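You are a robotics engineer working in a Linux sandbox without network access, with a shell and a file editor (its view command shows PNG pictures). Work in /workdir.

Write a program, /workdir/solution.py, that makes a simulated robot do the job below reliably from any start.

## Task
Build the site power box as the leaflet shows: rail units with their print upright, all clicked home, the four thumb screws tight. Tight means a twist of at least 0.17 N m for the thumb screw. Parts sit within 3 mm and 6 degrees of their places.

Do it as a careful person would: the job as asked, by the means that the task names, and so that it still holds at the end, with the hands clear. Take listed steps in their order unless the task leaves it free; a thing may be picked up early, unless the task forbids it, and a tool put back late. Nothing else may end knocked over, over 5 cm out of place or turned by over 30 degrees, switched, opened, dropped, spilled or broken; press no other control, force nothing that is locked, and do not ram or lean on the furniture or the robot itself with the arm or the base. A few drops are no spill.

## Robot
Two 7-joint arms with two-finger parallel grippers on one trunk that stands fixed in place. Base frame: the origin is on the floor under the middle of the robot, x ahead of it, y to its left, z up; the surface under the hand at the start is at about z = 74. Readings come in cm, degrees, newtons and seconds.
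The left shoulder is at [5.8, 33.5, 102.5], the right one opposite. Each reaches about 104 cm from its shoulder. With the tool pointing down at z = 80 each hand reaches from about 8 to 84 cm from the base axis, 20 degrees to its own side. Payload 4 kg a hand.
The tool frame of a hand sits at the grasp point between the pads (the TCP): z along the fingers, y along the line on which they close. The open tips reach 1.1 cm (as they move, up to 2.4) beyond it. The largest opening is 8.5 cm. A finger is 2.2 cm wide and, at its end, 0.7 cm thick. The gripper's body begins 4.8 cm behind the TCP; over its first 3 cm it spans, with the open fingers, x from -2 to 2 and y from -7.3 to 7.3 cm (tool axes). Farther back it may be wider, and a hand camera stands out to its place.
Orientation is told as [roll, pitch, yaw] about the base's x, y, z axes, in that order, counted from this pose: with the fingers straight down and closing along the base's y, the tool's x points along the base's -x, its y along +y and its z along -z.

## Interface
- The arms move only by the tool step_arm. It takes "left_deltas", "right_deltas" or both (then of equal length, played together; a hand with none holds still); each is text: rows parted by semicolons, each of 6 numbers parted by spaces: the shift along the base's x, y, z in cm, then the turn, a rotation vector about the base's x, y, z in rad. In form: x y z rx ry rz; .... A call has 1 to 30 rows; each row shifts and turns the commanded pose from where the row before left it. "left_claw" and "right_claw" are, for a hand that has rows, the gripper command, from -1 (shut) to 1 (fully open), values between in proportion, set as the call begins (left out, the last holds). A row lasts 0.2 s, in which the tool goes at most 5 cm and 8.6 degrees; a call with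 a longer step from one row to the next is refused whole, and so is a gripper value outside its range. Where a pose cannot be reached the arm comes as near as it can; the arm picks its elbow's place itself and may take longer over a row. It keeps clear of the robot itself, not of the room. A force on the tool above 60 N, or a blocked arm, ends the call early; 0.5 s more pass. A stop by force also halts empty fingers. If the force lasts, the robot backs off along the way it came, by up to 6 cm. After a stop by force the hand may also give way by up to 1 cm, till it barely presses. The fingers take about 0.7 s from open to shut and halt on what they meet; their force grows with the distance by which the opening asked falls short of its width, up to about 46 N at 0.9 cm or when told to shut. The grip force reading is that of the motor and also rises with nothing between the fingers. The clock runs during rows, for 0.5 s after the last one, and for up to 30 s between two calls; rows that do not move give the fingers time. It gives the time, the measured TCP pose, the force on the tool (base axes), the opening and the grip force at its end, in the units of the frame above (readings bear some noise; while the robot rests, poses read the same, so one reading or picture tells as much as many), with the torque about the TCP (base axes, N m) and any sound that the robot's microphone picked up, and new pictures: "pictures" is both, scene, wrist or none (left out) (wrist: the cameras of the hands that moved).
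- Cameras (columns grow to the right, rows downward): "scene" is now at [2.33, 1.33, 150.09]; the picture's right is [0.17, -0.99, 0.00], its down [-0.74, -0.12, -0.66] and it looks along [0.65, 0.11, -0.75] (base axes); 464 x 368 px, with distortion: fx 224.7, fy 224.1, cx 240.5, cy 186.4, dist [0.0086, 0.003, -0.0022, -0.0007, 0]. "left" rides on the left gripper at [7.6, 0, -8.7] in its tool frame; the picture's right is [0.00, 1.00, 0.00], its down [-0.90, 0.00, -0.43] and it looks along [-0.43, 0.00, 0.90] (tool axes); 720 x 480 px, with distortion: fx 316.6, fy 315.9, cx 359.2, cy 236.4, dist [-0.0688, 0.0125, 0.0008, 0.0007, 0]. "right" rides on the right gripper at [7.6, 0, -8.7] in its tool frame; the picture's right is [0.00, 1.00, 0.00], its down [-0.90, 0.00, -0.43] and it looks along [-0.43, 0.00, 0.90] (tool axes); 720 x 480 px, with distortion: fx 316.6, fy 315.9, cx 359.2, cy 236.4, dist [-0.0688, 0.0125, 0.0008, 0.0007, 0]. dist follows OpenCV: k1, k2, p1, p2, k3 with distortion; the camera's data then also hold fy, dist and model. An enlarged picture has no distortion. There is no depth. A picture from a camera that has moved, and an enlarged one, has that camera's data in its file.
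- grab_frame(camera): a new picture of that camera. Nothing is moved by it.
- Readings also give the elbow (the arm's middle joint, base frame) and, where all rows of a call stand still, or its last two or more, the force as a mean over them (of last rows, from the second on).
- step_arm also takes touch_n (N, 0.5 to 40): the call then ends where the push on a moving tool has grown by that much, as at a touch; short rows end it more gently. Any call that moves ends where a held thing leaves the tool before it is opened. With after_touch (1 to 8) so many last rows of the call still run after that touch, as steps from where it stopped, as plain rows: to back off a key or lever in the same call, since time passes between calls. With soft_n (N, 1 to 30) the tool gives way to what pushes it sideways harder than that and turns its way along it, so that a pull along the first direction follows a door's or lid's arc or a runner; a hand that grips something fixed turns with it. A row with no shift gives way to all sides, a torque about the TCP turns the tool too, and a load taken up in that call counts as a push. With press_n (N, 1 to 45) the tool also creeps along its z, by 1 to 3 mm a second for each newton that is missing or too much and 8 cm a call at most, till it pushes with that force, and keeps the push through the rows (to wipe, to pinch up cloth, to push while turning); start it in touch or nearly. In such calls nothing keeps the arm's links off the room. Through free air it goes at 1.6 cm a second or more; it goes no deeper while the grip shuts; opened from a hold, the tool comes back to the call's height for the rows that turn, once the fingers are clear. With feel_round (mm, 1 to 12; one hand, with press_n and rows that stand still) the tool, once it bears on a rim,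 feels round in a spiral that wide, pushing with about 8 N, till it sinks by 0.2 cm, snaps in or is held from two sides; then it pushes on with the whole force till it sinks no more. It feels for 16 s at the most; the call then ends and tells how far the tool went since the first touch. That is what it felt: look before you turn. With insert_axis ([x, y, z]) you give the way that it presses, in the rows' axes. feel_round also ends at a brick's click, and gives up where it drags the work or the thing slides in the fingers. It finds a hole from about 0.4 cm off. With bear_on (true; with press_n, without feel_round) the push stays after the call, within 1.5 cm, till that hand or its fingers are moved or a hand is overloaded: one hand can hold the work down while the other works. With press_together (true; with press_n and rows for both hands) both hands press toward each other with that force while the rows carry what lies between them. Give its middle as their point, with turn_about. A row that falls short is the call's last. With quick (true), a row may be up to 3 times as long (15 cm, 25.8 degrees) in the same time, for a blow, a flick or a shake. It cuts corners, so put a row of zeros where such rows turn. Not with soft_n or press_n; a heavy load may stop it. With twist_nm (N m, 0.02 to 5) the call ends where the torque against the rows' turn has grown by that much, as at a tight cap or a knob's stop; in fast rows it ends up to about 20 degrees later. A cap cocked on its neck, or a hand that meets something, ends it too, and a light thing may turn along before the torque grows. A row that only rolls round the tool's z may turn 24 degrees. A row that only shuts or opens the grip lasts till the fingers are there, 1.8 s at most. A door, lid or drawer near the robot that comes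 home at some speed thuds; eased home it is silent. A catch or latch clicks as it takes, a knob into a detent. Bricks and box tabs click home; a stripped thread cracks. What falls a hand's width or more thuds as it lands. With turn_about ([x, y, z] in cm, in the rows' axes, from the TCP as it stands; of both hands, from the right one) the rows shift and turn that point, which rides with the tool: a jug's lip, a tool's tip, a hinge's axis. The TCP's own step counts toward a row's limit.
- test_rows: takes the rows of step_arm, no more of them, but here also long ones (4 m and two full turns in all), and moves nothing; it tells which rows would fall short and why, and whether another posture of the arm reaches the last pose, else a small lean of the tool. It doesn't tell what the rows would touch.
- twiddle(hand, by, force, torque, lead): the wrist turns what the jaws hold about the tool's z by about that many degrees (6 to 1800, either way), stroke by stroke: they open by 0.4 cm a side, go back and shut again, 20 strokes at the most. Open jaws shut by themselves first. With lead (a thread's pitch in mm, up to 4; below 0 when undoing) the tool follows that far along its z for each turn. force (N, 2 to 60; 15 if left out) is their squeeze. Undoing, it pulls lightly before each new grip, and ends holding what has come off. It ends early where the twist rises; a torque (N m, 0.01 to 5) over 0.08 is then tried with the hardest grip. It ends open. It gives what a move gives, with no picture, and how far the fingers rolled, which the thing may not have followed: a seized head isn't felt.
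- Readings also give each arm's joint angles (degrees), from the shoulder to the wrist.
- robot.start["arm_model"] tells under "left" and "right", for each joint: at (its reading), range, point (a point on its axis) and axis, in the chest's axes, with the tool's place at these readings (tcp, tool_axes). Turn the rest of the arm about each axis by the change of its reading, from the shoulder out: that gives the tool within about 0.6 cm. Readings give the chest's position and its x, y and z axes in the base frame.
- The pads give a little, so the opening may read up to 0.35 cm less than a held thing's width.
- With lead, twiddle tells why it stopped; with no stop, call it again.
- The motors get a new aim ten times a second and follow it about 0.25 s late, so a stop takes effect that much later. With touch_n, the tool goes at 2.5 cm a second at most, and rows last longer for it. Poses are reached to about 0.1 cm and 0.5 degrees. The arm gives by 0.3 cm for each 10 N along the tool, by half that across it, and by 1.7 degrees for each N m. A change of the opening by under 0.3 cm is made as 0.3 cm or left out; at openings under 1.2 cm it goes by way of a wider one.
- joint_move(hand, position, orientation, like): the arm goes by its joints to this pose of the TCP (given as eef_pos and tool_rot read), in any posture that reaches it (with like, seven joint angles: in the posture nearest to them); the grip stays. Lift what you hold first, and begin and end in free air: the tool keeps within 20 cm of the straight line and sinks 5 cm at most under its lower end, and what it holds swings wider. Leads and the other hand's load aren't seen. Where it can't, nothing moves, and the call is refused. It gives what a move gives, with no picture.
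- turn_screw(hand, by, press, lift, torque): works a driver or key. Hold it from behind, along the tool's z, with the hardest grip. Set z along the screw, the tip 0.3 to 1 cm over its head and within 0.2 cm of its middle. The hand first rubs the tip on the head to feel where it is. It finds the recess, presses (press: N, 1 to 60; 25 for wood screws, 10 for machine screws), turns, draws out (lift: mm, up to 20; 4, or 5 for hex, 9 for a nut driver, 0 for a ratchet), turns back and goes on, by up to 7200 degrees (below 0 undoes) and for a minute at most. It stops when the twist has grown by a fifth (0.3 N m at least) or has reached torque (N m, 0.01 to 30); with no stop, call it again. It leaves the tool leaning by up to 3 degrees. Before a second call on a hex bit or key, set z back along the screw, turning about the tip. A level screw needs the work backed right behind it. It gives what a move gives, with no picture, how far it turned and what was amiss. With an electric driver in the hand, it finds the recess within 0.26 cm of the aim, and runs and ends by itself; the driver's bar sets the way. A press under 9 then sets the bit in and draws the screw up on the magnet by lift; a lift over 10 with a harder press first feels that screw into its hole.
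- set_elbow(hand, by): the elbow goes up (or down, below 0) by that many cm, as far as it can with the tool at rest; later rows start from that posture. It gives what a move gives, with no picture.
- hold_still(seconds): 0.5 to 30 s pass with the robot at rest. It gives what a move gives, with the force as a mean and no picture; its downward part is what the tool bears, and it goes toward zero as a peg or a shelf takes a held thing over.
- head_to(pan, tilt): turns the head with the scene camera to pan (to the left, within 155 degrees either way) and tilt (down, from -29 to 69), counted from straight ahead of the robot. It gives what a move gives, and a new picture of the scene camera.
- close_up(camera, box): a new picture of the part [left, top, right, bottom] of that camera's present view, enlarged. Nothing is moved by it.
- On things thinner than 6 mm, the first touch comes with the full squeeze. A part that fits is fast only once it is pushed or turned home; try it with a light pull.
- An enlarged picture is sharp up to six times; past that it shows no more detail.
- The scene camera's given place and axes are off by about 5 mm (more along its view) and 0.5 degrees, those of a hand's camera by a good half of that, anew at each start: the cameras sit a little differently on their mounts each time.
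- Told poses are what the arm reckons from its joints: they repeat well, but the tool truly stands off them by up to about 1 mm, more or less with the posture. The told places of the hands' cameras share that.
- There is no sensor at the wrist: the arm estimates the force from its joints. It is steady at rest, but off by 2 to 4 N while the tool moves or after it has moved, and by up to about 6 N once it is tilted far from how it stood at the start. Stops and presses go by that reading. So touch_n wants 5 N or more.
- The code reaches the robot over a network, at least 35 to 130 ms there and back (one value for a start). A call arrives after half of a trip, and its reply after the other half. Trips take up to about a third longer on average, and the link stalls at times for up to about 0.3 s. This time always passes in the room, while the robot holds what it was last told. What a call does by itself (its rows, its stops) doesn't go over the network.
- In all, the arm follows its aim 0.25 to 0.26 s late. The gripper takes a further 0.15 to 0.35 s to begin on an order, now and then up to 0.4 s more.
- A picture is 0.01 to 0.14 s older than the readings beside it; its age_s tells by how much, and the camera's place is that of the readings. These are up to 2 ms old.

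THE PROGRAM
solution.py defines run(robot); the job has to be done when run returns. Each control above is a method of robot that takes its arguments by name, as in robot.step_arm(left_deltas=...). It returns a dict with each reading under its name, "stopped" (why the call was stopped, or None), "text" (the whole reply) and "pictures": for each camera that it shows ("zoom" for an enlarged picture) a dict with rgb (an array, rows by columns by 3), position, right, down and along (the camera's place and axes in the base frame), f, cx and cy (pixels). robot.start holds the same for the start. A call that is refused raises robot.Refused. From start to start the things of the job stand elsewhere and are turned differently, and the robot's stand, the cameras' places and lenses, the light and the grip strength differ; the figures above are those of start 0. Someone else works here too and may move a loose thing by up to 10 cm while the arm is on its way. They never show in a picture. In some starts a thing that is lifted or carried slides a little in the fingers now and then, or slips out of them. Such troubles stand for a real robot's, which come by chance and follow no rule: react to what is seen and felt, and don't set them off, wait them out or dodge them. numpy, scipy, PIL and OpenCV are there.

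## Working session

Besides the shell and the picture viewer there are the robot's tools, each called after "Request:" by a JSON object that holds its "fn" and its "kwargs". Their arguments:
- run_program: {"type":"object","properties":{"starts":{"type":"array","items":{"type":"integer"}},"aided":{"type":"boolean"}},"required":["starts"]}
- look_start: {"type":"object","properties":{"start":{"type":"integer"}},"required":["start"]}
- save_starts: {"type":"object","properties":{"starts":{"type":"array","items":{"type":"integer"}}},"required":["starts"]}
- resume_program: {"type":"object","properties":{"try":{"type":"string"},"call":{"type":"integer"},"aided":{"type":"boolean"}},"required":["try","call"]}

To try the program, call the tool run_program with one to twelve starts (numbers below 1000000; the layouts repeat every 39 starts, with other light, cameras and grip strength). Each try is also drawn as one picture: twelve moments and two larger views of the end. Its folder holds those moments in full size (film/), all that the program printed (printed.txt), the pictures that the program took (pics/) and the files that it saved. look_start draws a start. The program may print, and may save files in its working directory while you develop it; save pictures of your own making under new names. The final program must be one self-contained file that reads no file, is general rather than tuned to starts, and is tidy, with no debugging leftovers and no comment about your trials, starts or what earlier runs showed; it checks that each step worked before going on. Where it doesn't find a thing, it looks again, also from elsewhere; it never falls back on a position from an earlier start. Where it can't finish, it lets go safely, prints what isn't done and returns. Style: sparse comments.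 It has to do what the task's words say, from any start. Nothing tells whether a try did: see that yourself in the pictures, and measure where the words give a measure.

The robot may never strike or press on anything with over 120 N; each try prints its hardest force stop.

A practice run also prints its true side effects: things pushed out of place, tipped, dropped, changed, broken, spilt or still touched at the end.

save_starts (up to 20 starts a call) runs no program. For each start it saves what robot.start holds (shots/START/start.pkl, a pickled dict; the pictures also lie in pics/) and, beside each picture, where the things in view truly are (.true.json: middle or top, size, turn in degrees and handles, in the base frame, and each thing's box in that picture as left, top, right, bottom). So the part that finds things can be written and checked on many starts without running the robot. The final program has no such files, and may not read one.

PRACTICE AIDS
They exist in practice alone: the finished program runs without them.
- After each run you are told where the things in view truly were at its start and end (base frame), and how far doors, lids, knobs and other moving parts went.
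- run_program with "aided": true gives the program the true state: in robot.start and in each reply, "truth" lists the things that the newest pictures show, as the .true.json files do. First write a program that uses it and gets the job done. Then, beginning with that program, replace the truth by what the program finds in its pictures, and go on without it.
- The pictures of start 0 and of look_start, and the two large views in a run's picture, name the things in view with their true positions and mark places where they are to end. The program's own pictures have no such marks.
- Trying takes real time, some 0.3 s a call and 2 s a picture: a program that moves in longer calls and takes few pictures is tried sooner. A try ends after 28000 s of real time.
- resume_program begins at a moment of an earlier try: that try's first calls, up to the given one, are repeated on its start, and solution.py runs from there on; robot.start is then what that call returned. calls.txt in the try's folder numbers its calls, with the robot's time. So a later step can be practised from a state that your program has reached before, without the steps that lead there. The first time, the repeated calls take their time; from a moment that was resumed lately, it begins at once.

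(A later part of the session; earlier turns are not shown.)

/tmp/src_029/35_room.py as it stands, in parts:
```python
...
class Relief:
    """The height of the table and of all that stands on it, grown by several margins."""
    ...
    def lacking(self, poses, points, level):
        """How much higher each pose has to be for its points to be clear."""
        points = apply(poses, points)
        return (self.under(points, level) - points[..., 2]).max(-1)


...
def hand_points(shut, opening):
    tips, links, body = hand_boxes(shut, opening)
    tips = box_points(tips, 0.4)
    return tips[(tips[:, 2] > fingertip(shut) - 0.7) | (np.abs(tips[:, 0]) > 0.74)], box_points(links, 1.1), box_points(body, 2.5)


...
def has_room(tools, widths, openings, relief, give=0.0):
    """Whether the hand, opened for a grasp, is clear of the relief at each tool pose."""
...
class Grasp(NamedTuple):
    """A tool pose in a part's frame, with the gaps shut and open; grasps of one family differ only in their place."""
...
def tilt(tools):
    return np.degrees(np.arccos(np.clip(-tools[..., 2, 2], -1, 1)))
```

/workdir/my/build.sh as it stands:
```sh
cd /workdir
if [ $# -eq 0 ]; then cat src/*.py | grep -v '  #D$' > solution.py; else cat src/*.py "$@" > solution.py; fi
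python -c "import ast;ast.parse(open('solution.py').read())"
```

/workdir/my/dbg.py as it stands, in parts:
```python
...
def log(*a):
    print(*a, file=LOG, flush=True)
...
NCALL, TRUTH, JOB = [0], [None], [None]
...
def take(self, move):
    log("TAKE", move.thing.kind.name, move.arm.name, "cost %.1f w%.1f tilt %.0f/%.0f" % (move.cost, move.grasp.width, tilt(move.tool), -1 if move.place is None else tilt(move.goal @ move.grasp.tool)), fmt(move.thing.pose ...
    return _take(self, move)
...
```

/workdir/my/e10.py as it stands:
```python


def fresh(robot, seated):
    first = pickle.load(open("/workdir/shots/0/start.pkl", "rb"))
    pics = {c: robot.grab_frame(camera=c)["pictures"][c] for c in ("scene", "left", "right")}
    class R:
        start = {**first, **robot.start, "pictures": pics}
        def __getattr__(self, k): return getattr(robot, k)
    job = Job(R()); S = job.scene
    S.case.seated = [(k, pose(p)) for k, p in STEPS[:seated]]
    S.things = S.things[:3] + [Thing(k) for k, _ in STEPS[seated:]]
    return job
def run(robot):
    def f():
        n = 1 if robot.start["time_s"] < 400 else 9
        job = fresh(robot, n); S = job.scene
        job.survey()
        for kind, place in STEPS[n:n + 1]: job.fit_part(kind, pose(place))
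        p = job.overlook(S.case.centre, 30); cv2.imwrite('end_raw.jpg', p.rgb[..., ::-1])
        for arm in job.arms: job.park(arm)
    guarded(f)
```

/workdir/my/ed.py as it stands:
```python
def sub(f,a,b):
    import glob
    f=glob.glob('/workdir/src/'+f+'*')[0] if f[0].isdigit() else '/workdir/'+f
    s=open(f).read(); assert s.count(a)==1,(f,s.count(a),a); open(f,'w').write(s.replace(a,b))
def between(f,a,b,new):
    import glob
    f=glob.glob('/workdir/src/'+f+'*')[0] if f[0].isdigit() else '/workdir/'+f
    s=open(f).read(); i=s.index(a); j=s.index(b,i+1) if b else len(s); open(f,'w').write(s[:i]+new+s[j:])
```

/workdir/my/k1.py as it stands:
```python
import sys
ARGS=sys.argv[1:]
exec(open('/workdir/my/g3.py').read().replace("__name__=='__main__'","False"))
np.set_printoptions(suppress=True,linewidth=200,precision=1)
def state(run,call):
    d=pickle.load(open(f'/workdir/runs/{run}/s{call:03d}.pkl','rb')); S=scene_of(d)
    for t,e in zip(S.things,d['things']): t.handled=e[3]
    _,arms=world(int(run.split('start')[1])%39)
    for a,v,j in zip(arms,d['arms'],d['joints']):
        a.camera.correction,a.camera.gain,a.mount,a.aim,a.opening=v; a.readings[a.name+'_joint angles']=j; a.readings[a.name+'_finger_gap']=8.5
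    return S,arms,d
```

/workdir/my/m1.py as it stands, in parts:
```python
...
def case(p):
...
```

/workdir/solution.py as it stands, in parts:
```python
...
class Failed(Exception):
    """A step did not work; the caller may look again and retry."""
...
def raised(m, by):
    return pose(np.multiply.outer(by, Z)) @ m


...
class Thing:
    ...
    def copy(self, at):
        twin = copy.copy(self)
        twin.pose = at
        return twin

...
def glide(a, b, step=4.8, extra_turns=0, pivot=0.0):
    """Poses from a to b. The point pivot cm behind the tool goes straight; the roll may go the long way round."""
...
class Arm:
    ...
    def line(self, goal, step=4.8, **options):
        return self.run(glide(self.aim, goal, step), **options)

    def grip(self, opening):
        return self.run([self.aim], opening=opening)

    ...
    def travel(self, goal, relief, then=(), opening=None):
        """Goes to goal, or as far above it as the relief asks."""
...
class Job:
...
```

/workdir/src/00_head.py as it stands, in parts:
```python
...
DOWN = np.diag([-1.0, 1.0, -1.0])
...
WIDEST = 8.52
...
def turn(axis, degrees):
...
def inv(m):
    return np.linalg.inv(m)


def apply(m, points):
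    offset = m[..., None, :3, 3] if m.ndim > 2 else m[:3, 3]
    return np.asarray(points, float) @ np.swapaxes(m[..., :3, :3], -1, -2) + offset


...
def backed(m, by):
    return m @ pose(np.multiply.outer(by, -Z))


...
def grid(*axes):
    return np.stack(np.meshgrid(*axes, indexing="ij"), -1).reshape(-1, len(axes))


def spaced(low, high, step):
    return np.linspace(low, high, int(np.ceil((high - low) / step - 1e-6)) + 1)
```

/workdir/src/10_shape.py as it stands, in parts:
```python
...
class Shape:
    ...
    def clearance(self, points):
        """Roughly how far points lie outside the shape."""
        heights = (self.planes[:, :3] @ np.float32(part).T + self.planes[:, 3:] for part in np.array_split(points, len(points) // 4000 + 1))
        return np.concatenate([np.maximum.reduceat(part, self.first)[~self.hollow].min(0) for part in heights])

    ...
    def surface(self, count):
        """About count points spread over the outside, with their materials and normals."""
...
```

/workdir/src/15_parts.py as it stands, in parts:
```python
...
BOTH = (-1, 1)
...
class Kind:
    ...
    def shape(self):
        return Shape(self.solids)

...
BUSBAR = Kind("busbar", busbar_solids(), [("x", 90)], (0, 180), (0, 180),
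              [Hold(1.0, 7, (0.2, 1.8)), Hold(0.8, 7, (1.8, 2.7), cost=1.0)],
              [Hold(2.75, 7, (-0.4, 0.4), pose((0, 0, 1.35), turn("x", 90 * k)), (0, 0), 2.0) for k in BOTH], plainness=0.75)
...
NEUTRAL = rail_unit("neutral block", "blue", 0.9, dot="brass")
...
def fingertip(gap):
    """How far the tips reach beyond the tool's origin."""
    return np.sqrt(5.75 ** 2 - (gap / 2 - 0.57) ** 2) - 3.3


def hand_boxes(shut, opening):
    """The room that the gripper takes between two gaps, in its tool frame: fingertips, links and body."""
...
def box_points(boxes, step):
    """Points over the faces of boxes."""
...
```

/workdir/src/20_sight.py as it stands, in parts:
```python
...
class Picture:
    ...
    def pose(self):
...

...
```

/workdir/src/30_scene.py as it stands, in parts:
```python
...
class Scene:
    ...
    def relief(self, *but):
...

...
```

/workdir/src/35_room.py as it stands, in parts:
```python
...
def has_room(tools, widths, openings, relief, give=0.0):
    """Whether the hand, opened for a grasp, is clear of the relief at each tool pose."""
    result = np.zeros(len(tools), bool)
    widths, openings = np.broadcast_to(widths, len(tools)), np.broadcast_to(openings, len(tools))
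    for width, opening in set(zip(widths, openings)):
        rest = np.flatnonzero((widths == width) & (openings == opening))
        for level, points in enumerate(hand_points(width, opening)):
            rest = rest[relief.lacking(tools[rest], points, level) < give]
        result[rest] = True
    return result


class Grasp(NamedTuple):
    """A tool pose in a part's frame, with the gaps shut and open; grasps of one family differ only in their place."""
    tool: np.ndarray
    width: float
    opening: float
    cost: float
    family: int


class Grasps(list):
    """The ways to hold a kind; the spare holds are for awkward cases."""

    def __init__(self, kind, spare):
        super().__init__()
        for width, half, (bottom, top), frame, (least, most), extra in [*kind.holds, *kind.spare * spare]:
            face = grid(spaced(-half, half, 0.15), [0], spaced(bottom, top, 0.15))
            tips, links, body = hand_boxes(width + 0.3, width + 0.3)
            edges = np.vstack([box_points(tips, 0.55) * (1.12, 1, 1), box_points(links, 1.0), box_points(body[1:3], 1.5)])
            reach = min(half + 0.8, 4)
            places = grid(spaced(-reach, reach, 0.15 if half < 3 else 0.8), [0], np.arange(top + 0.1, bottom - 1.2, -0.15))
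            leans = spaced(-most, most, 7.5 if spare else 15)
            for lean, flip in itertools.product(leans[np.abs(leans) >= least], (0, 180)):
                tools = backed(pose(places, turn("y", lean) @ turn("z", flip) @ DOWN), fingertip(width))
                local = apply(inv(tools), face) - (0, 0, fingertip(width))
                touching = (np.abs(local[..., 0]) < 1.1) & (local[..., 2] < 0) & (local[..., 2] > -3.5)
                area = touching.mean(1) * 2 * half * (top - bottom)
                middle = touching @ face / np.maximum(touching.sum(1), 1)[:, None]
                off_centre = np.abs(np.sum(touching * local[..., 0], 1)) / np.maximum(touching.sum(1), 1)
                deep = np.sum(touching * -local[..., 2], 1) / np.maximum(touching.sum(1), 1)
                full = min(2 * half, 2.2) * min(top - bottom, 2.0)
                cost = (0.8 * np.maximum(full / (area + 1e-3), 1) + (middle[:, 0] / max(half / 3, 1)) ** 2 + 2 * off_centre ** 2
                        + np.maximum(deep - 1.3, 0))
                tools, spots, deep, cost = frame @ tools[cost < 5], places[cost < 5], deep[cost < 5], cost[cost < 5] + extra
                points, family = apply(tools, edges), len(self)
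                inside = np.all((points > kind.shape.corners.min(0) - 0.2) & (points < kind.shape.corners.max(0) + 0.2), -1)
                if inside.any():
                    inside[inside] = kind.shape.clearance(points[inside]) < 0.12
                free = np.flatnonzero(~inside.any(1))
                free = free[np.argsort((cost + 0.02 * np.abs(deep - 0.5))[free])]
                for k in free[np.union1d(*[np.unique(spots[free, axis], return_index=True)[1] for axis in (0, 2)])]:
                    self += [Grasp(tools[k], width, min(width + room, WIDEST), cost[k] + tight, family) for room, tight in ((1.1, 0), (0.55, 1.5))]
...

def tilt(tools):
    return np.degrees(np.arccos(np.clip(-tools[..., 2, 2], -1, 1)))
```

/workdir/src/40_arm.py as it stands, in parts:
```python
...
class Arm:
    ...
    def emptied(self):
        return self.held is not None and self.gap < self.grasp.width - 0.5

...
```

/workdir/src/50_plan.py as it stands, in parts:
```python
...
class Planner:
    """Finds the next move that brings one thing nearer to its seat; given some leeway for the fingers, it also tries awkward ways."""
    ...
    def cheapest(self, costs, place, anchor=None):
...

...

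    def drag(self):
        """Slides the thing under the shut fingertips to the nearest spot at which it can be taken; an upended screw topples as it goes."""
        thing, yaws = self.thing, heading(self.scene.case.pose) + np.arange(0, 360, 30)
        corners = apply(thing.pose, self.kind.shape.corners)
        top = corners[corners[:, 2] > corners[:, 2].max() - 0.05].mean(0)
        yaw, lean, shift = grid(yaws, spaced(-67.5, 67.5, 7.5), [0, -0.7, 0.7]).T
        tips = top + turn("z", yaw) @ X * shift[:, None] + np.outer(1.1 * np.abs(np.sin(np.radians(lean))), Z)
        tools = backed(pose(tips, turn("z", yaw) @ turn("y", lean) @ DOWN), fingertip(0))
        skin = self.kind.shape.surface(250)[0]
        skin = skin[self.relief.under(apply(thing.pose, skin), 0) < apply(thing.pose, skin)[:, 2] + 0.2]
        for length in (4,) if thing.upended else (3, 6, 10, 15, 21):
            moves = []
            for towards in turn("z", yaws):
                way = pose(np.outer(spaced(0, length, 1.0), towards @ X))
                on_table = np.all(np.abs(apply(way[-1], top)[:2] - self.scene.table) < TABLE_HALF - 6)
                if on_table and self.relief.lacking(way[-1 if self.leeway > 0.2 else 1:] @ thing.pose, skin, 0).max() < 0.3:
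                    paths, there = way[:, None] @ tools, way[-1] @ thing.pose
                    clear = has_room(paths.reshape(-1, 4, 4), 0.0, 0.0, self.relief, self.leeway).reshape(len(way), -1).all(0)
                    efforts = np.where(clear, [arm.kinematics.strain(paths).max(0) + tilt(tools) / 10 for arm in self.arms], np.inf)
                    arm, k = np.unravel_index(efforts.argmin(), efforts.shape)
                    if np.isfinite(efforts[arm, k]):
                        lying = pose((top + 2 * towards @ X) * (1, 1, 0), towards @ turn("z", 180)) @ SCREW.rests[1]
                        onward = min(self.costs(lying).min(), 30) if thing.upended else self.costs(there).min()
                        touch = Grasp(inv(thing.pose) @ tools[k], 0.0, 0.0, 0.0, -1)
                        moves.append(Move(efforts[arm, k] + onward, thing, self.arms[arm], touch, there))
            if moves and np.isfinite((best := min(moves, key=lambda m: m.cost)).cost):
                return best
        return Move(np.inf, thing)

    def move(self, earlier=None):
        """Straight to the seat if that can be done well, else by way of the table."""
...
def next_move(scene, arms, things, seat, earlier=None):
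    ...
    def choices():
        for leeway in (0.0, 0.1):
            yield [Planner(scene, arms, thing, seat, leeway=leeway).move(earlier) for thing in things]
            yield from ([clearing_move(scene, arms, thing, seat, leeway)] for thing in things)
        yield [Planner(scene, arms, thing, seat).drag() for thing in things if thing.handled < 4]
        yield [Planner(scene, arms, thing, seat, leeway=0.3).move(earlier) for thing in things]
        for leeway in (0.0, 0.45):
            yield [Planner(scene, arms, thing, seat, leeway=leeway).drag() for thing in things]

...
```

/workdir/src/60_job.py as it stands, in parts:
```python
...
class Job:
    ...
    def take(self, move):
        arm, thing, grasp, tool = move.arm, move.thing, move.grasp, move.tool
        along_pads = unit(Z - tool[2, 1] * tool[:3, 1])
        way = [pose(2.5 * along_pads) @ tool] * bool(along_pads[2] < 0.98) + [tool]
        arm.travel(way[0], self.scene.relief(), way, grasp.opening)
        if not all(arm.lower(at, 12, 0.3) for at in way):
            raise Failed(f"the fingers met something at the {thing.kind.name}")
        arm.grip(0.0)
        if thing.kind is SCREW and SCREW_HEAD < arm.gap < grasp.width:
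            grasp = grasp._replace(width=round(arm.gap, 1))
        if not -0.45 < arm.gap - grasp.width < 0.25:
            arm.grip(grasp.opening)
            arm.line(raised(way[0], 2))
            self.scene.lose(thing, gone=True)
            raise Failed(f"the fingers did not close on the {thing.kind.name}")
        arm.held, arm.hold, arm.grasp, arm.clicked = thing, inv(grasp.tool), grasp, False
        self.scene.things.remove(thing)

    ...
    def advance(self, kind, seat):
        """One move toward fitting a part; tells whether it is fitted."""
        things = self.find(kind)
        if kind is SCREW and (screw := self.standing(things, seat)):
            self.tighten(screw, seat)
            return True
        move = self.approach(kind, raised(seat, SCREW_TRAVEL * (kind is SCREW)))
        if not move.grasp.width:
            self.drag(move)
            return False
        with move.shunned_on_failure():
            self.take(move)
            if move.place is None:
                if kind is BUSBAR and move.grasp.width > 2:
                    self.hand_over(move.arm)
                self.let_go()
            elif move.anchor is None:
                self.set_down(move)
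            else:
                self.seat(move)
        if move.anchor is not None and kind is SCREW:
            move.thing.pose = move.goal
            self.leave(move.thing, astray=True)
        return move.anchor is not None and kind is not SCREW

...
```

```bash
cd /workdir && cat my/ed.py && cat src/00_head.py | sed -n 1,140p
```

```text
def sub(f,a,b):
    import glob
    f=glob.glob('/workdir/src/'+f+'*')[0] if f[0].isdigit() else '/workdir/'+f
    s=open(f).read(); assert s.count(a)==1,(f,s.count(a),a); open(f,'w').write(s.replace(a,b))
def between(f,a,b,new):
    import glob
    f=glob.glob('/workdir/src/'+f+'*')[0] if f[0].isdigit() else '/workdir/'+f
    s=open(f).read(); i=s.index(a); j=s.index(b,i+1) if b else len(s); open(f,'w').write(s[:i]+new+s[j:])
"""Builds the site power box. Lengths are in cm, angles in degrees, poses are 4x4 matrices."""
import copy
import itertools
from collections import Counter
from contextlib import contextmanager, suppress
from functools import cached_property, lru_cache
from typing import NamedTuple

import cv2
import numpy as np
from scipy.ndimage import gaussian_filter1d
from scipy.spatial import ConvexHull
from scipy.spatial.transform import Rotation

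X, Y, Z = np.eye(3)
DOWN = np.diag([-1.0, 1.0, -1.0])
TABLE_Z = 74.0
TABLE_HALF = np.array([35.0, 65.0])
HANDS = ("left", "right")
WIDEST = 8.52


class Failed(Exception):
    """A step did not work; the caller may look again and retry."""


# ---------------------------------------------------------------- poses

def turn(axis, degrees):
    a = np.radians(np.asarray(degrees, float))
    i, j = {"x": (1, 2), "y": (2, 0), "z": (0, 1)}[axis]
    m = np.zeros(a.shape + (3, 3))
    m[..., 3 - i - j, 3 - i - j] = 1
    m[..., i, i] = m[..., j, j] = np.cos(a)
    m[..., j, i] = np.sin(a)
    m[..., i, j] = -np.sin(a)
    return m


def pose(position=(0, 0, 0), rotation=np.eye(3)):
    position, rotation = np.asarray(position, float), np.asarray(rotation, float)
    m = np.zeros(np.broadcast_shapes(position.shape[:-1], rotation.shape[:-2]) + (4, 4))
    m[..., :3, :3], m[..., :3, 3], m[..., 3, 3] = rotation, position, 1
    return m


def yawed(degrees):
    return pose(rotation=turn("z", degrees))


def inv(m):
    return np.linalg.inv(m)


def apply(m, points):
    offset = m[..., None, :3, 3] if m.ndim > 2 else m[:3, 3]
    return np.asarray(points, float) @ np.swapaxes(m[..., :3, :3], -1, -2) + offset


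def raised(m, by):
    return pose(np.multiply.outer(by, Z)) @ m


def backed(m, by):
    return m @ pose(np.multiply.outer(by, -Z))


def unit(v):
    return v / (np.linalg.norm(v, axis=-1, keepdims=True) + 1e-12)


def rotvec(rotation):
    return Rotation.from_matrix(rotation).as_rotvec()


def spin(vector):
    return Rotation.from_rotvec(vector).as_matrix()


def twist(six):
    return pose(six[:3], spin(six[3:]))


def aligning(a, b):
    """The least turn that takes direction a to direction b."""
    axis = np.cross(a, b)
    if np.linalg.norm(axis) < 1e-6 and a @ b < 0:
        return spin(np.pi * unit(np.cross(a, X if abs(a[0]) < 0.9 else Y)))
    return spin(unit(axis) * np.arctan2(np.linalg.norm(axis), a @ b))


def angle(a, b):
    trace = np.sum(a[..., :3, :3] * b[..., :3, :3], axis=(-1, -2))
    return np.degrees(np.arccos(np.clip((trace - 1) / 2, -1, 1)))


def distance(a, b):
    return np.linalg.norm(a[..., :3, 3] - b[..., :3, 3], axis=-1)


def heading(m):
    return np.degrees(np.arctan2(m[..., 1, 0], m[..., 0, 0]))


def grid(*axes):
    return np.stack(np.meshgrid(*axes, indexing="ij"), -1).reshape(-1, len(axes))


def spaced(low, high, step):
    return np.linspace(low, high, int(np.ceil((high - low) / step - 1e-6)) + 1)
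```

```bash
cd /workdir && cp -r src my/src_040 && cat > /tmp/e.py <<'EOF'
from ed import *
between('35','class Grasp(NamedTuple):','def tilt(','''class Grasp(NamedTuple):
    """A tool pose in a part's frame, the gaps shut and open, and how much less than its width the shut gap may be."""
    tool: np.ndarray
    width: float
    opening: float
    cost: float
    family: int
    slack: float = 0.45


class Grasps(list):
    """Grasps, also as arrays; those of one family differ only in their place."""

    def __init__(self, grasps):
        super().__init__(grasps)
        self.tools, self.widths, self.openings, self.costs, self.families, _ = map(np.array, zip(*self))


def roomy_and_tight(tool, width, cost, family, *slack):
    return [Grasp(tool, width, min(width + room, WIDEST), cost + extra, family, *slack) for room, extra in ((1.1, 0), (0.55, 1.5))]


@lru_cache(None)
def grasps_of(kind, spare):
    """The ways to hold a kind by two faces; the spare holds are for awkward cases."""
    found = []
    for width, half, (bottom, top), frame, (least, most), extra in [*kind.holds, *kind.spare * spare]:
        face = grid(spaced(-half, half, 0.15), [0], spaced(bottom, top, 0.15))
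        tips, links, body = hand_boxes(width + 0.3, width + 0.3)
        edges = np.vstack([box_points(tips, 0.55) * (1.12, 1, 1), box_points(links, 1.0), box_points(body[1:3], 1.5)])
        reach = min(half + 0.8, 4)
        places = grid(spaced(-reach, reach, 0.15 if half < 3 else 0.8), [0], np.arange(top + 0.1, bottom - 1.2, -0.15))
        leans = spaced(-most, most, 7.5 if spare else 15)
        for lean, flip in itertools.product(leans[np.abs(leans) >= least], (0, 180)):
            tools = backed(pose(places, turn("y", lean) @ turn("z", flip) @ DOWN), fingertip(width))
            local = apply(inv(tools), face) - (0, 0, fingertip(width))
            touching = (np.abs(local[..., 0]) < 1.1) & (local[..., 2] < 0) & (local[..., 2] > -3.5)
            area = touching.mean(1) * 2 * half * (top - bottom)
            middle = touching @ face / np.maximum(touching.sum(1), 1)[:, None]
            off_centre = np.abs(np.sum(touching * local[..., 0], 1)) / np.maximum(touching.sum(1), 1)
            deep = np.sum(touching * -local[..., 2], 1) / np.maximum(touching.sum(1), 1)
            full = min(2 * half, 2.2) * min(top - bottom, 2.0)
            cost = (0.8 * np.maximum(full / (area + 1e-3), 1) + (middle[:, 0] / max(half / 3, 1)) ** 2 + 2 * off_centre ** 2
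                    + np.maximum(deep - 1.3, 0))
            tools, spots, deep, cost = frame @ tools[cost < 5], places[cost < 5], deep[cost < 5], cost[cost < 5] + extra
            points, family = apply(tools, edges), len(found)
            inside = np.all((points > kind.shape.corners.min(0) - 0.2) & (points < kind.shape.corners.max(0) + 0.2), -1)
            if inside.any():
                inside[inside] = kind.shape.clearance(points[inside]) < 0.12
            free = np.flatnonzero(~inside.any(1))
            free = free[np.argsort((cost + 0.02 * np.abs(deep - 0.5))[free])]
            for k in free[np.union1d(*[np.unique(spots[free, axis], return_index=True)[1] for axis in (0, 2)])]:
                found += roomy_and_tight(tools[k], width, cost[k], family)
    return Grasps(found)


def pinches_of(thing):
    """The ways to nip a thing as it lies, wherever the pads meet two opposite spots of it; it may turn as they shut."""
    skin, found = apply(thing.pose, thing.kind.shape.surface(3000)[0]), []
    for yaw, lean, slant in itertools.product(range(0, 180, 15), range(-45, 46, 15), (0, -15, 15)):
        frame = pose(skin.mean(0), turn("z", yaw) @ turn("y", lean) @ turn("x", slant) @ DOWN)
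        points = np.float32(apply(inv(frame), skin))
        points = points[points[:, 2] < points[:, 2].min() + 3.4]
        tips = np.float32(grid(spaced(-4, 4, 0.5), [0], points[:, 2].min() + spaced(0.6, 3.4, 0.35)))
        inset = np.minimum(1.1 - np.abs(points[:, 0] - tips[:, :1]), tips[:, 2:] - points[:, 2])
        sides = np.array([np.where(inset > 0, k * points[:, 1], -99) for k in BOTH])
        shares = np.float32(sides > sides.max(2, keepdims=True) - 0.12)
        shares /= shares.sum(2, keepdims=True)
        widths, tips[:, 1] = np.ceil(4 * sides.max(2).sum(0)) / 4, BOTH @ sides.max(2) / 2
        spots, firm = (shares @ points)[..., ::2], np.sum(shares * inset, 2).min(0)
        skew = np.linalg.norm(spots[0] - spots[1], axis=1) / np.maximum(widths, 0.1)
        costs = 8 * skew ** 2 + 1 / np.maximum(firm, 0.01) + np.linalg.norm(spots.mean(0), axis=1) / 2
        for k, flip in itertools.product(np.flatnonzero((costs < 10) & (widths > 0.8) & (widths < WIDEST - 0.6)), (0, 180)):
            tool = inv(thing.pose) @ backed(frame @ pose(tips[k], turn("z", flip)), fingertip(widths[k]))
            found += roomy_and_tight(tool, float(widths[k]), costs[k], -2 - yaw // 30, widths[k] - 0.35)
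    return found


''')
sub('40','self.gap < self.grasp.width - 0.5','self.gap < self.grasp.width - self.grasp.slack - 0.05')
sub('60','if not -0.45 < arm.gap - grasp.width < 0.25:','if not -grasp.slack < arm.gap - grasp.width < 0.25:')
sub('60','if kind is BUSBAR and move.grasp.width > 2:','if kind is BUSBAR and move.grasp.width - move.grasp.slack > 2:')
sub('50','''    def drag(self):''','''    def pinch(self):
        """Lifts the thing out by any nip that there is room for."""
        if not (pinches := pinches_of(self.thing)):
            return None
        self.grasps, itself = Grasps(pinches), Relief(self.scene.table, self.thing.parts)
        passing = has_room(self.thing.pose @ self.grasps.tools, self.grasps.openings, self.grasps.openings, itself)
        return self.cheapest(np.where(passing, self.taking, np.inf), None)

    def drag(self):''')
sub('50','''        yield [Planner(scene, arms, thing, seat).drag() for thing in things if thing.handled < 4]
        yield [Planner(scene, arms, thing, seat, leeway=0.3).move(earlier) for thing in things]
''','''        yield [Planner(scene, arms, thing, seat).pinch() for thing in things if thing.astray]
        yield [Planner(scene, arms, thing, seat).drag() for thing in things if thing.handled < 4]
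        yield [Planner(scene, arms, thing, seat, leeway=0.3).move(earlier) for thing in things]
        yield [Planner(scene, arms, thing, seat, leeway=0.3).pinch() for thing in things]
''')
EOF
PYTHONPATH=/workdir/my python /tmp/e.py && cat > my/w2.py <<'EOF'
exec(open('/workdir/my/k1.py').read())
for run,c,kind in (('041_start453',76,BUSBAR),('042_start452',74,NEUTRAL)):
    S,arms,d=state(run,c); t=next(t for t in S.known if t.kind is kind); t0=time.time()
    P=pinches_of(t); print(len(P),'%.1fs'%(time.time()-t0)); t0=time.time()
    m=Planner(S,arms,t,None).pinch(); print('%.1fs'%(time.time()-t0),m.cost,m.arm.name,m.grasp[1:],tilt(m.tool),m.tool[:3,:3].T.round(2).tolist(),'tips in part',backed(m.grasp.tool,-fingertip(m.grasp.width))[:3,3], 'y in part',m.grasp.tool[:3,1])
EOF
python my/w2.py
```

```text
3380 0.9s
1.8s 5.969972070988632 right (3.0, 4.1, np.float32(3.4570172), -5, np.float32(2.65)) 14.99999999999997 [[-0.0, 1.0, 0.0], [0.97, 0.0, -0.26], [-0.26, 0.0, -0.97]] tips in part [ 0.1 -0.7  0.9] y in part [-0.1  0.5 -0.9]
20376 1.2s
11.1s 3.485587266740347 left (5.75, 6.85, np.float32(2.4203472), -2, np.float32(5.4)) 0.0 [[1.0, 0.0, -0.0], [0.0, -1.0, 0.0], [0.0, 0.0, -1.0]] tips in part [-0.6 -0.   3.3] y in part [ 0. -0. -1.]
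```

```bash
cd /workdir && cat > /tmp/e.py <<'EOF'
from ed import *
sub('35','''    for width, opening in set(zip(widths, openings)):
        rest = np.flatnonzero((widths == width) & (openings == opening))
        for level, points in enumerate(hand_points(width, opening)):
            rest = rest[relief.lacking(tools[rest], points, level) < give]
        result[rest] = True
''','''    for width, opening in set(zip(widths, openings)):
        alike = np.flatnonzero((widths == width) & (openings == opening))
        for rest in np.array_split(alike, len(alike) // 2000 + 1):
            for level, points in enumerate(hand_points(width, opening)):
                rest = rest[relief.lacking(tools[rest], points, level) < give]
            result[rest] = True
''')
sub('35','costs[k], -2 - yaw // 30, widths[k] - 0.35)','float(costs[k]), -2 - yaw // 30, float(widths[k]) - 0.35)')
EOF
PYTHONPATH=/workdir/my python /tmp/e.py; export OMP_NUM_THREADS=1 OPENBLAS_NUM_THREADS=1; (timeout 570 python my/d2.py 0 60 0 1 15 2 4 6 > /tmp/a.txt 2>&1 & timeout 570 python my/d2.py 0 60 9 10 14 19 12 13  > /tmp/b.txt 2>&1; wait); cat /tmp/a.txt /tmp/b.txt
```

```text
0 cable gland {'pinch': 5, 'via': 11, 'any': 25, 'seat': 10} {} 63s
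1 busbar {'any': 41, 'seat': 9, 'pinch': 8} {} 36s
15 thumb screw {'pinch': 13, 'any': 9, 'seat': 8, 'drag': 3} {'drag': [7, 14, 28]} 66s
2 main switch {'via': 36, 'any': 14, 'pinch': 1} {} 64s
4 surge arrester {'any': 29, 'via': 20, 'pinch': 4} {} 52s
6 circuit breaker {'any': 18, 'via': 27, 'pinch': 3} {} 51s
9 neutral block {'any': 24, 'via': 16, 'pinch': 2} {} 38s
10 earth block {'via': 16, 'any': 24, 'pinch': 7} {} 62s
14 cover {'seat': 51, 'pinch': 4, 'via': 2} {} 20s
19 window {'seat': 47, 'via': 2, 'pinch': 9} {} 28s
12 blue outlet {'any': 10, 'via': 23, 'pinch': 5} {} 79s
13 blue outlet {'any': 10, 'via': 22, 'pinch': 1} {} 43s
```

```bash
cd /workdir; bash my/build.sh my/dbg.py my/e10.py
```

```text
(no output)
```

Request:
{"fn": "resume_program", "kwargs": {"try": "040_start453", "call": 66}}

```text
start 453: the program ran to its end; ended at 389 s after 115 calls; force stops 0; side effects: none; picture: runs/043_start453/film.png
truly, at the start (base frame, cm): power box case middle [55.0, 0.0, 76.7], turned -90.0 degrees; copper busbar middle [35.2, 0.4, 75.4], turned -89.0 degrees; cable gland middle [39.9, 8.4, 75.7], turned 138.0 degrees; power box cover middle [58.5, 30.9, 76.2], turned -90.0 degrees; main switch middle [53.6, -49.2, 75.8], turned -88.0 degrees; earth leakage trip middle [63.3, -26.1, 75.8], turned -171.0 degrees; surge arrester middle [68.5, -37.1, 74.9], turned 110.0 degrees; supply lamp middle [52.2, -22.2, 74.9], turned -77.0 degrees; circuit breaker middle [53.8, -32.6, 74.9], turned 13.0 degrees; circuit breaker middle [32.4, -38.1, 74.9], turned 3.0 degrees; circuit breaker middle [69.8, -10.6, 74.9], turned 2.0 degrees; neutral block middle [65.7, -50.2, 74.9], turned -155.0 degrees; earth block middle [45.8,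 -42.6, 74.9], turned -1.0 degrees; yellow site outlet middle [39.1, -14.4, 76.6], turned 41.0 degrees; blue site outlet middle [41.4, -27.6, 76.6], turned 53.0 degrees; blue site outlet middle [36.4, -50.2, 76.6], turned -118.0 degrees
truly, at the end (base frame, cm): power box case middle [55.0, 0.0, 76.7], turned -90.0 degrees; copper busbar middle [54.3, -0.1, 76.0], turned -90.0 degrees; cable gland middle [55.1, 14.3, 77.7], turned 91.0 degrees; power box cover middle [58.5, 30.9, 76.2], turned -90.0 degrees; main switch middle [53.6, -49.2, 75.8], turned -88.0 degrees; earth leakage trip middle [63.3, -26.1, 75.8], turned -171.0 degrees; surge arrester middle [68.5, -37.1, 74.9], turned 110.0 degrees; supply lamp middle [52.2, -22.2, 74.9], turned -77.0 degrees; circuit breaker middle [53.8, -32.6, 74.9], turned 13.0 degrees; circuit breaker middle [32.4, -38.1, 74.9], turned 3.0 degrees; circuit breaker middle [69.8, -10.6, 74.9], turned 2.0 degrees; neutral block middle [65.7, -50.2, 74.9], turned -155.0 degrees; earth block middle [45.8, -42.6, 74.9], turned -1.0 degrees; yellow site outlet middle [39.1, -14.4, 76.6], turned 41.0 degrees; blue site outlet middle [41.4, -27.6, 76.6], turned 53.0 degrees; blue site outlet middle [36.4, -50.2, 76.6], turned -118.0 degrees
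calls 112 cpu 86 real 302
```

Request:
{"fn": "resume_program", "kwargs": {"try": "040_start452", "call": 309}}

```text
start 452: the program ran to its end; ended at 963 s after 125 calls; force stops 0; side effects: none; picture: runs/044_start452/film.png
truly, at the start (base frame, cm): power box case middle [69.0, 12.3, 76.7], turned -78.0 degrees; copper busbar middle [42.3, 9.0, 75.4], turned 94.0 degrees; cable gland middle [42.1, -4.8, 75.7], turned 112.0 degrees; power box cover middle [76.6, 54.6, 76.2], turned -80.0 degrees; main switch middle [69.7, -39.6, 75.8], turned 63.0 degrees; earth leakage trip middle [57.8, -39.1, 75.8], turned -136.0 degrees; surge arrester middle [81.0, -21.7, 77.0], turned -90.0 degrees; supply lamp middle [86.6, -31.5, 74.9], turned -162.0 degrees; circuit breaker middle [58.4, -26.1, 74.9], turned -86.0 degrees; circuit breaker middle [46.0, -37.9, 74.9], turned -164.0 degrees; circuit breaker middle [56.3, -10.7, 74.9], turned 177.0 degrees; neutral block middle [76.7, -12.3, 74.9], turned -161.0 degrees; earth block middle [67.8, -28.6, 77.0], turned -15.0 degrees; yellow site outlet middle [48.3, -16.7, 76.6], turned -59.0 degrees; blue site outlet middle [66.0, -13.0, 76.6], turned 97.0 degrees; blue site outlet middle [48.0, -27.5, 76.6], turned -94.0 degrees
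truly, at the end (base frame, cm): power box case middle [69.0, 12.3, 76.7], turned -78.0 degrees; copper busbar middle [68.3, 12.2, 76.0], turned -77.0 degrees; cable gland middle [66.0, 26.2, 77.7], turned 102.0 degrees; power box cover middle [76.6, 54.6, 76.2], turned -80.0 degrees; main switch middle [71.0, 22.7, 78.0], turned -78.0 degrees; earth leakage trip middle [71.9, 18.8, 78.0], turned -78.0 degrees; surge arrester middle [72.5, 15.8, 77.6], turned -78.0 degrees; supply lamp middle [73.0, 13.6, 77.6], turned -78.0 degrees; circuit breaker middle [73.5, 11.5, 78.0], turned -78.0 degrees; circuit breaker middle [73.9, 9.3, 78.1], turned -78.0 degrees; circuit breaker middle [74.4, 7.1, 78.1], turned -77.0 degrees; neutral block middle [74.9, 5.0, 77.6], turned -78.0 degrees; earth block middle [67.8, -28.6, 77.0], turned -15.0 degrees; yellow site outlet middle [48.3, -16.7, 76.6], turned -59.0 degrees; blue site outlet middle [66.0, -13.0, 76.6], turned 97.0 degrees; blue site outlet middle [48.0, -27.5, 76.6], turned -94.0 degrees
calls 122 cpu 103 real 333
```

```bash
cd /workdir && for r in 043_start453 044_start452; do sed -n '/^== /,$p' runs/$r/log.txt | cut -c1-170 | head -42; echo -----; done
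```

```text
== busbar at call 76 cpu 71 real 207
#77 320s step_ Rdeltas=8 Rclaw=1.0 | [54.01 -0.38 85.78] t15 F[-1.  0. -0.] g8.52  
  look v078 odd [] case 0.93 d0.03o ; screw  0.99 d0.18o ; busbar 0.95 d0.21o 
TAKE busbar right cost 5.2 w3.0 tilt 15/-1 [53.77 -0.43 75.21] t47 h-96 astray -> any
#79 325s step_ Rdeltas=2 Rclaw=-0.04 | [53.94 -0.41 81.56] t15 F[ 1.  2. -1.] g4.12  
#80 326s step_ Rdeltas=1 touch_n=12 | [54.   -0.39 80.16] t15 F[-0.  2.  2.] g4.12  
#81 328s step_ Rdeltas=2 touch_n=12 | [53.27 -0.37 77.75] t15 F[-0.  3.  1.] g4.12  
#82 329s step_ Rdeltas=1 Rclaw=-1.0 | [53.28 -0.38 77.75] t15 F[0. 1. 0.] g1.00  
#83 330s step_ Rdeltas=2 | [53.34 -0.37 79.27] t15 F[ 1.  1. -3.] g1.00  
#84 333s step_ Rdeltas=10 | [ 74.93 -26.44  79.87] t0 F[ 1.  1. -1.] g1.00  
  look v085 odd [] earth  0.78 d0.03o ; surge  0.97 d0.04o 
  hold 0.12 [-0.26  0.07 -0.02] [0.1 0.1 0.4] 
#86 335s step_ Rdeltas=1 | [ 74.63 -26.19  79.92] t0 F[1. 0. 0.] g1.00  
#87 337s step_ Rdeltas=2 touch_n=10 | [ 74.6  -26.18  77.14] t0 F[-1. -1. -1.] g1.00  
#88 338s step_ Rdeltas=1 Rclaw=-0.04 | [ 74.61 -26.18  77.16] t0 F[-0. -2.  0.] g4.12  
#89 339s step_ Rdeltas=2 | [ 74.62 -26.18  79.76] t0 F[-0.  1. -4.] g4.12  
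NOTE lost@89 busba 0.12
== busbar at call 89 cpu 78 real 243
#90 342s step_ Rdeltas=12 Rclaw=1.0 | [ 67.97 -37.86 103.7 ] t25 F[-2.  2. -0.] g8.52  
NOTE search@91 busba:0.57[ 75 -26  75]
#92 346s step_ Rdeltas=16 Rclaw=1.0 | [ 63.02 -12.38  91.71] t45 F[-1.  0. -1.] g8.52  
#94 351s step_ Rdeltas=15 Rclaw=1.0 | [ 62.98 -40.03  91.72] t45 F[-3.  2. -0.] g8.52  
NOTE hunt@95 busba 0.72/0.80 [ 74.6 -26.1  75.4] z[0. 0. 1.]  5s
#96 360s step_ Rdeltas=17 Rclaw=1.0 | [ 74.69 -26.12  84.96] t0 F[ 1. -0.  0.] g8.52  
  look v097 odd [] earth  0.66 d0.03o ; surge  0.95 d0.07o ; circui 0.81 d0.04o ; busbar 0.73 d0.00o 
TAKE busbar right cost 1.3 w1.0 tilt 0/0 [ 74.66 -26.2   74.  ] t0 h120  -> seat
#98 363s step_ Rdeltas=3 Rclaw=-0.51 | [ 74.67 -26.28  85.55] t0 F[ 0.  1. -2.] g2.08  
#99 367s step_ Rdeltas=5 touch_n=12 | [ 74.64 -26.14  77.  ] t0 F[-0.  0.  1.] g2.08  
#100 368s step_ Rdeltas=1 Rclaw=-1.0 | [ 74.63 -26.16  76.99] t0 F[-0.  1.  3.] g1.00  
#101 369s step_ Rdeltas=2 | [ 74.66 -26.17  78.48] t0 F[-0.  1. -3.] g1.00  
#102 374s step_ Rdeltas=22 | [ 5.426e+01 -5.000e-02  8.097e+01] t0 F[ 1.  0. -2.] g1.00  
  look v103 odd [] case 0.93 d0.03o ; screw  0.97 d0.11o 
  hold 0.91 [0.06 0.1  0.09] [ 0.4 -0.4  0.1] 
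#104 376s step_ Rdeltas=1 | [54.28 -0.14 80.94] t1 F[ 0.  0. -2.] g1.00  
#105 378s step_ Rdeltas=3 touch_n=10 | [54.28 -0.14 77.58] t1 F[-1.  1.  2.] g1.00 STOP  3 : touch 
  proud -0.11
#106 380s step_ Rdeltas=5 touch_n=40 | [ 5.426e+01 -5.000e-02  7.748e+01] t1 F[0. 3. 0.] g1.00 STOP  3 : touch 
#107 381s step_ Rdeltas=1 Rclaw=-0.51 | [54.28 -0.21 77.52] t1 F[ 0.  2. -1.] g2.12  
#108 382s step_ Rdeltas=2 | [54.27 -0.22 80.01] t1 F[-0.  1. -1.] g2.12  
#109 384s step_ Rdeltas=6 Rclaw=1.0 | [55.03 -2.34 97.68] t0 F[ 0.  2. -0.] g8.52  
#111 385s step_ Ldeltas=2 Lclaw=1.0 | [ 36.04  47.9  105.  ] t0 F[-1.  1. -0.] g8.48  
#112 389s step_ Rdeltas=13 Rclaw=1.0 | [ 36.03 -48.06 105.03] t0 F[-1.  0. -1.] g8.52  
-----
== neutral block at call 74 cpu 76 real 200
#75 874s step_ Rdeltas=12 Rclaw=1.0 | [ 36.03 -48.01 105.02] t0 F[ 1.  0. -1.] g8.46  
#76 878s step_ Ldeltas=14 Lclaw=1.0 | [66.78  3.5  86.12] t0 F[-0. -0. -0.] g8.50  
  look v077 odd [] case 0.85 d0.12o ; screw  0.99 d0.16o ; neutra 0.92 d0.13o ; blue o 0.71 d0.07o 
TAKE neutral block left cost 2.4 w5.8 tilt 0/-1 [66.96  0.23 76.99] t89 h-170 astray -> any
#78 883s step_ Ldeltas=2 Lclaw=0.61 | [66.85  3.55 83.06] t0 F[ 0. -1. -2.] g6.83  
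#79 886s step_ Ldeltas=3 touch_n=12 | [66.84  3.52 78.08] t0 F[ 0. -1. -0.] g6.83  
#80 888s step_ Ldeltas=1 Lclaw=-1.0 | [66.84  3.53 78.15] t0 F[ 0. -2.  1.] g5.58  
#81 889s step_ Ldeltas=2 | [66.8   3.56 79.54] t0 F[ 1.  0. -3.] g5.54  
#82 892s step_ Ldeltas=12 | [59.94 39.64 79.03] t0 F[-0. -1. -2.] g5.54  
  look v083 odd [] thumb  0.91 d0.17o 
  hold 0.96 [-0.    0.02  0.23] [ 0.1 -1.   1.3] 
#84 893s step_ Ldeltas=1 | [60.07 39.62 79.05] t1 F[-0. -1. -2.] g5.54  
#85 895s step_ Ldeltas=2 touch_n=10 | [59.99 39.63 76.58] t1 F[-0. -0.  3.] g5.54  
#86 896s step_ Ldeltas=1 Lclaw=0.61 | [59.97 39.63 76.48] t1 F[ 0. -0.  0.] g6.86  
#87 897s step_ Ldeltas=2 | [59.99 39.63 78.95] t1 F[ 1. -1. -2.] g6.86  
NOTE lost@87 neutr 0.96
== neutral block at call 87 cpu 92 real 254
#88 900s step_ Ldeltas=9 Lclaw=1.0 | [ 59.46  39.49 106.74] t0 F[ 0. -1. -1.] g8.46  
NOTE search@89 neutr:0.85[60 40 75]
#90 902s step_ Ldeltas=8 Lclaw=1.0 | [48.08 53.28 91.75] t45 F[ 2. -3. -1.] g8.46  
#92 908s step_ Ldeltas=15 Lclaw=1.0 | [48.21 25.63 91.54] t45 F[ 2.  0. -3.] g8.46  
NOTE hunt@93 neutr 0.91/2.16 [59.7 39.5 74.9] z[-1.  0.  0.]  4s
#94 918s step_ Ldeltas=13 Lclaw=1.0 | [61.35 44.97 83.8 ] t45 F[-0. -3.  0.] g8.46  
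  look v095 odd [] case 0.88 d0.06o ; thumb  0.87 d0.28o ; neutra 0.85 d0.21o 
TAKE neutral block left cost 11.2 w4.5 tilt 45/45 [58.96 36.78 74.9 ] t90 h-170  -> [59.9 39.4 74. ] t0 h-78
#96 920s step_ Ldeltas=2 Lclaw=0.31 | [60.63 42.66 79.95] t45 F[ 0. -1. -0.] g5.62  
#97 922s step_ Ldeltas=2 touch_n=12 | [60.68 42.7  77.15] t45 F[ 1. -2.  1.] g5.62  
#98 923s step_ Ldeltas=1 Lclaw=-1.0 | [60.67 42.7  77.12] t45 F[ 1. -2.  1.] g4.49  
#99 924s step_ Ldeltas=2 | [60.7  42.72 78.66] t45 F[ 1. -1. -2.] g4.49  
#100 928s step_ Ldeltas=15 | [60.38 37.28 82.16] t45 F[-0.  0. -1.] g4.49  
  look v101 odd [] cover 0.86 d0.12o ; window 0.78 d0.13o 
  hold 0.75 [-0.13  0.05  0.17] [-0.1 -0.3  0.2] 
#102 929s step_ Ldeltas=1 | [60.38 37.19 82.12] t46 F[-1.  0. -1.] g4.49  
#103 931s step_ Ldeltas=1 touch_n=10 | [60.33 37.16 80.36] t46 F[-0.  0.  3.] g4.49  
#104 932s step_ Ldeltas=1 Lclaw=0.31 | [60.33 37.17 80.13] t46 F[-0.  1. -0.] g5.62  
#105 933s step_ Ldeltas=2 | [60.32 37.16 82.74] t46 F[ 0.  1. -4.] g5.62  
== neutral block at call 105 cpu 101 real 296
#106 936s step_ Ldeltas=11 Lclaw=1.0 | [59.71 40.35 89.03] t15 F[ 0. -1. -2.] g8.46  
  look v107 odd [] case 0.82 d0.07o ; thumb  0.85 d0.17o ; window 0.55 d0.00o ; neutra 0.97 d0.11o 
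TAKE neutral block left cost 4.5 w4.5 tilt 15/15 [59.87 39.51 74.  ] t0 h-77  -> seat
#108 938s step_ Ldeltas=2 Lclaw=0.31 | [59.76 39.72 84.11] t15 F[ 0. -1. -1.] g5.62  
-----
```

```bash
cd /workdir; cat my/e1.py; cat my/skim.sh; cat > my/inj3.py <<'EOF'
RNG, DROPPED = np.random.default_rng(int(time.time() * 1000) % 100000), set()
_seat = Job.seat
def seat(self, move):
    n, arm = len(self.scene.case.seated), move.arm
    if n not in DROPPED and RNG.random() < (0.7 if n in (0, 1, 14, 19) else 0.4):
        DROPPED.add(n)
        arm.free(glide(arm.aim, raised(arm.aim, 1.5), 0.75))
        k = 0.35 if n in (14, 19) else 1
        spot = apply(self.scene.case.pose, (RNG.uniform(-12, 12) * k, RNG.uniform(-7, 7) * k, 0))
        goal = move.goal.copy()
        goal[:2, 3] = goal[:2, 3] + spot[:2] - self.scene.case.pose[:2, 3] if k < 1 else spot[:2]
        with suppress(Failed):
            arm.travel(goal @ inv(arm.hold), self.scene.relief())
        if arm.held and not arm.emptied:
            log("NOTE INJECT", arm.held.kind.name[:5], apply(inv(self.scene.case.pose), (arm.tool @ arm.hold)[:3, 3]).round())
            d = RNG.normal(0, 0.8, 3) * (1, 1, 0)
            arm.run([pose(d * j) @ arm.aim for j in (1, 2, 3, 3)], opening=min(WIDEST, arm.gap + 1.2))
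            arm.line(raised(arm.aim, 6)); arm.grip(0.0)
        raise Failed("injected drop %d" % NCALL[0])
    DROPPED.add(n)
    return _seat(self, move)
Job.seat = seat
EOF
sed -i 's/"cost %.1f w%.1f tilt/"PINCH" * (move.grasp.family < -1), "cost %.1f w%.1f tilt/' my/dbg.py; bash my/build.sh my/dbg.py my/inj3.py my/e1.py; python -c "import ast;ast.parse(open('solution.py').read())"
```

```text
_run = run
def run(robot):
    guarded(lambda: _run(robot))
    job = JOB[0]
    def f():
        c = job.scene.case
        if c.pose is not None:
            p = job.overlook(c.centre, 30); draw(p, job.scene.known, 'end.jpg'); cv2.imwrite('end_raw.jpg', p.rgb[..., ::-1])
        job.park(job.active)
    guarded(f)
cd /workdir
for d in runs/$1_start*; do echo "--- $d $(tail -3 $d/printed.txt | head -1 | cut -c1-60)"; grep -E "^FAILED|^NOTE (lost|hunt|search|back|DRAG)" $d/log.txt | sed -E 's/the (left|right) arm was interrupted: stopped in row [0-9]+ \([a-z ]+\): the held thing left.*/DROP/; s/^NOTE //; s/^FAILED /!/' | cut -c1-75 | tr '\n' '|'; echo; grep -E "proud|gauge" $d/log.txt | awk '{printf "%s%s ", substr($1,1,1),$2}' | sed 's/0\././g'; echo; done
```

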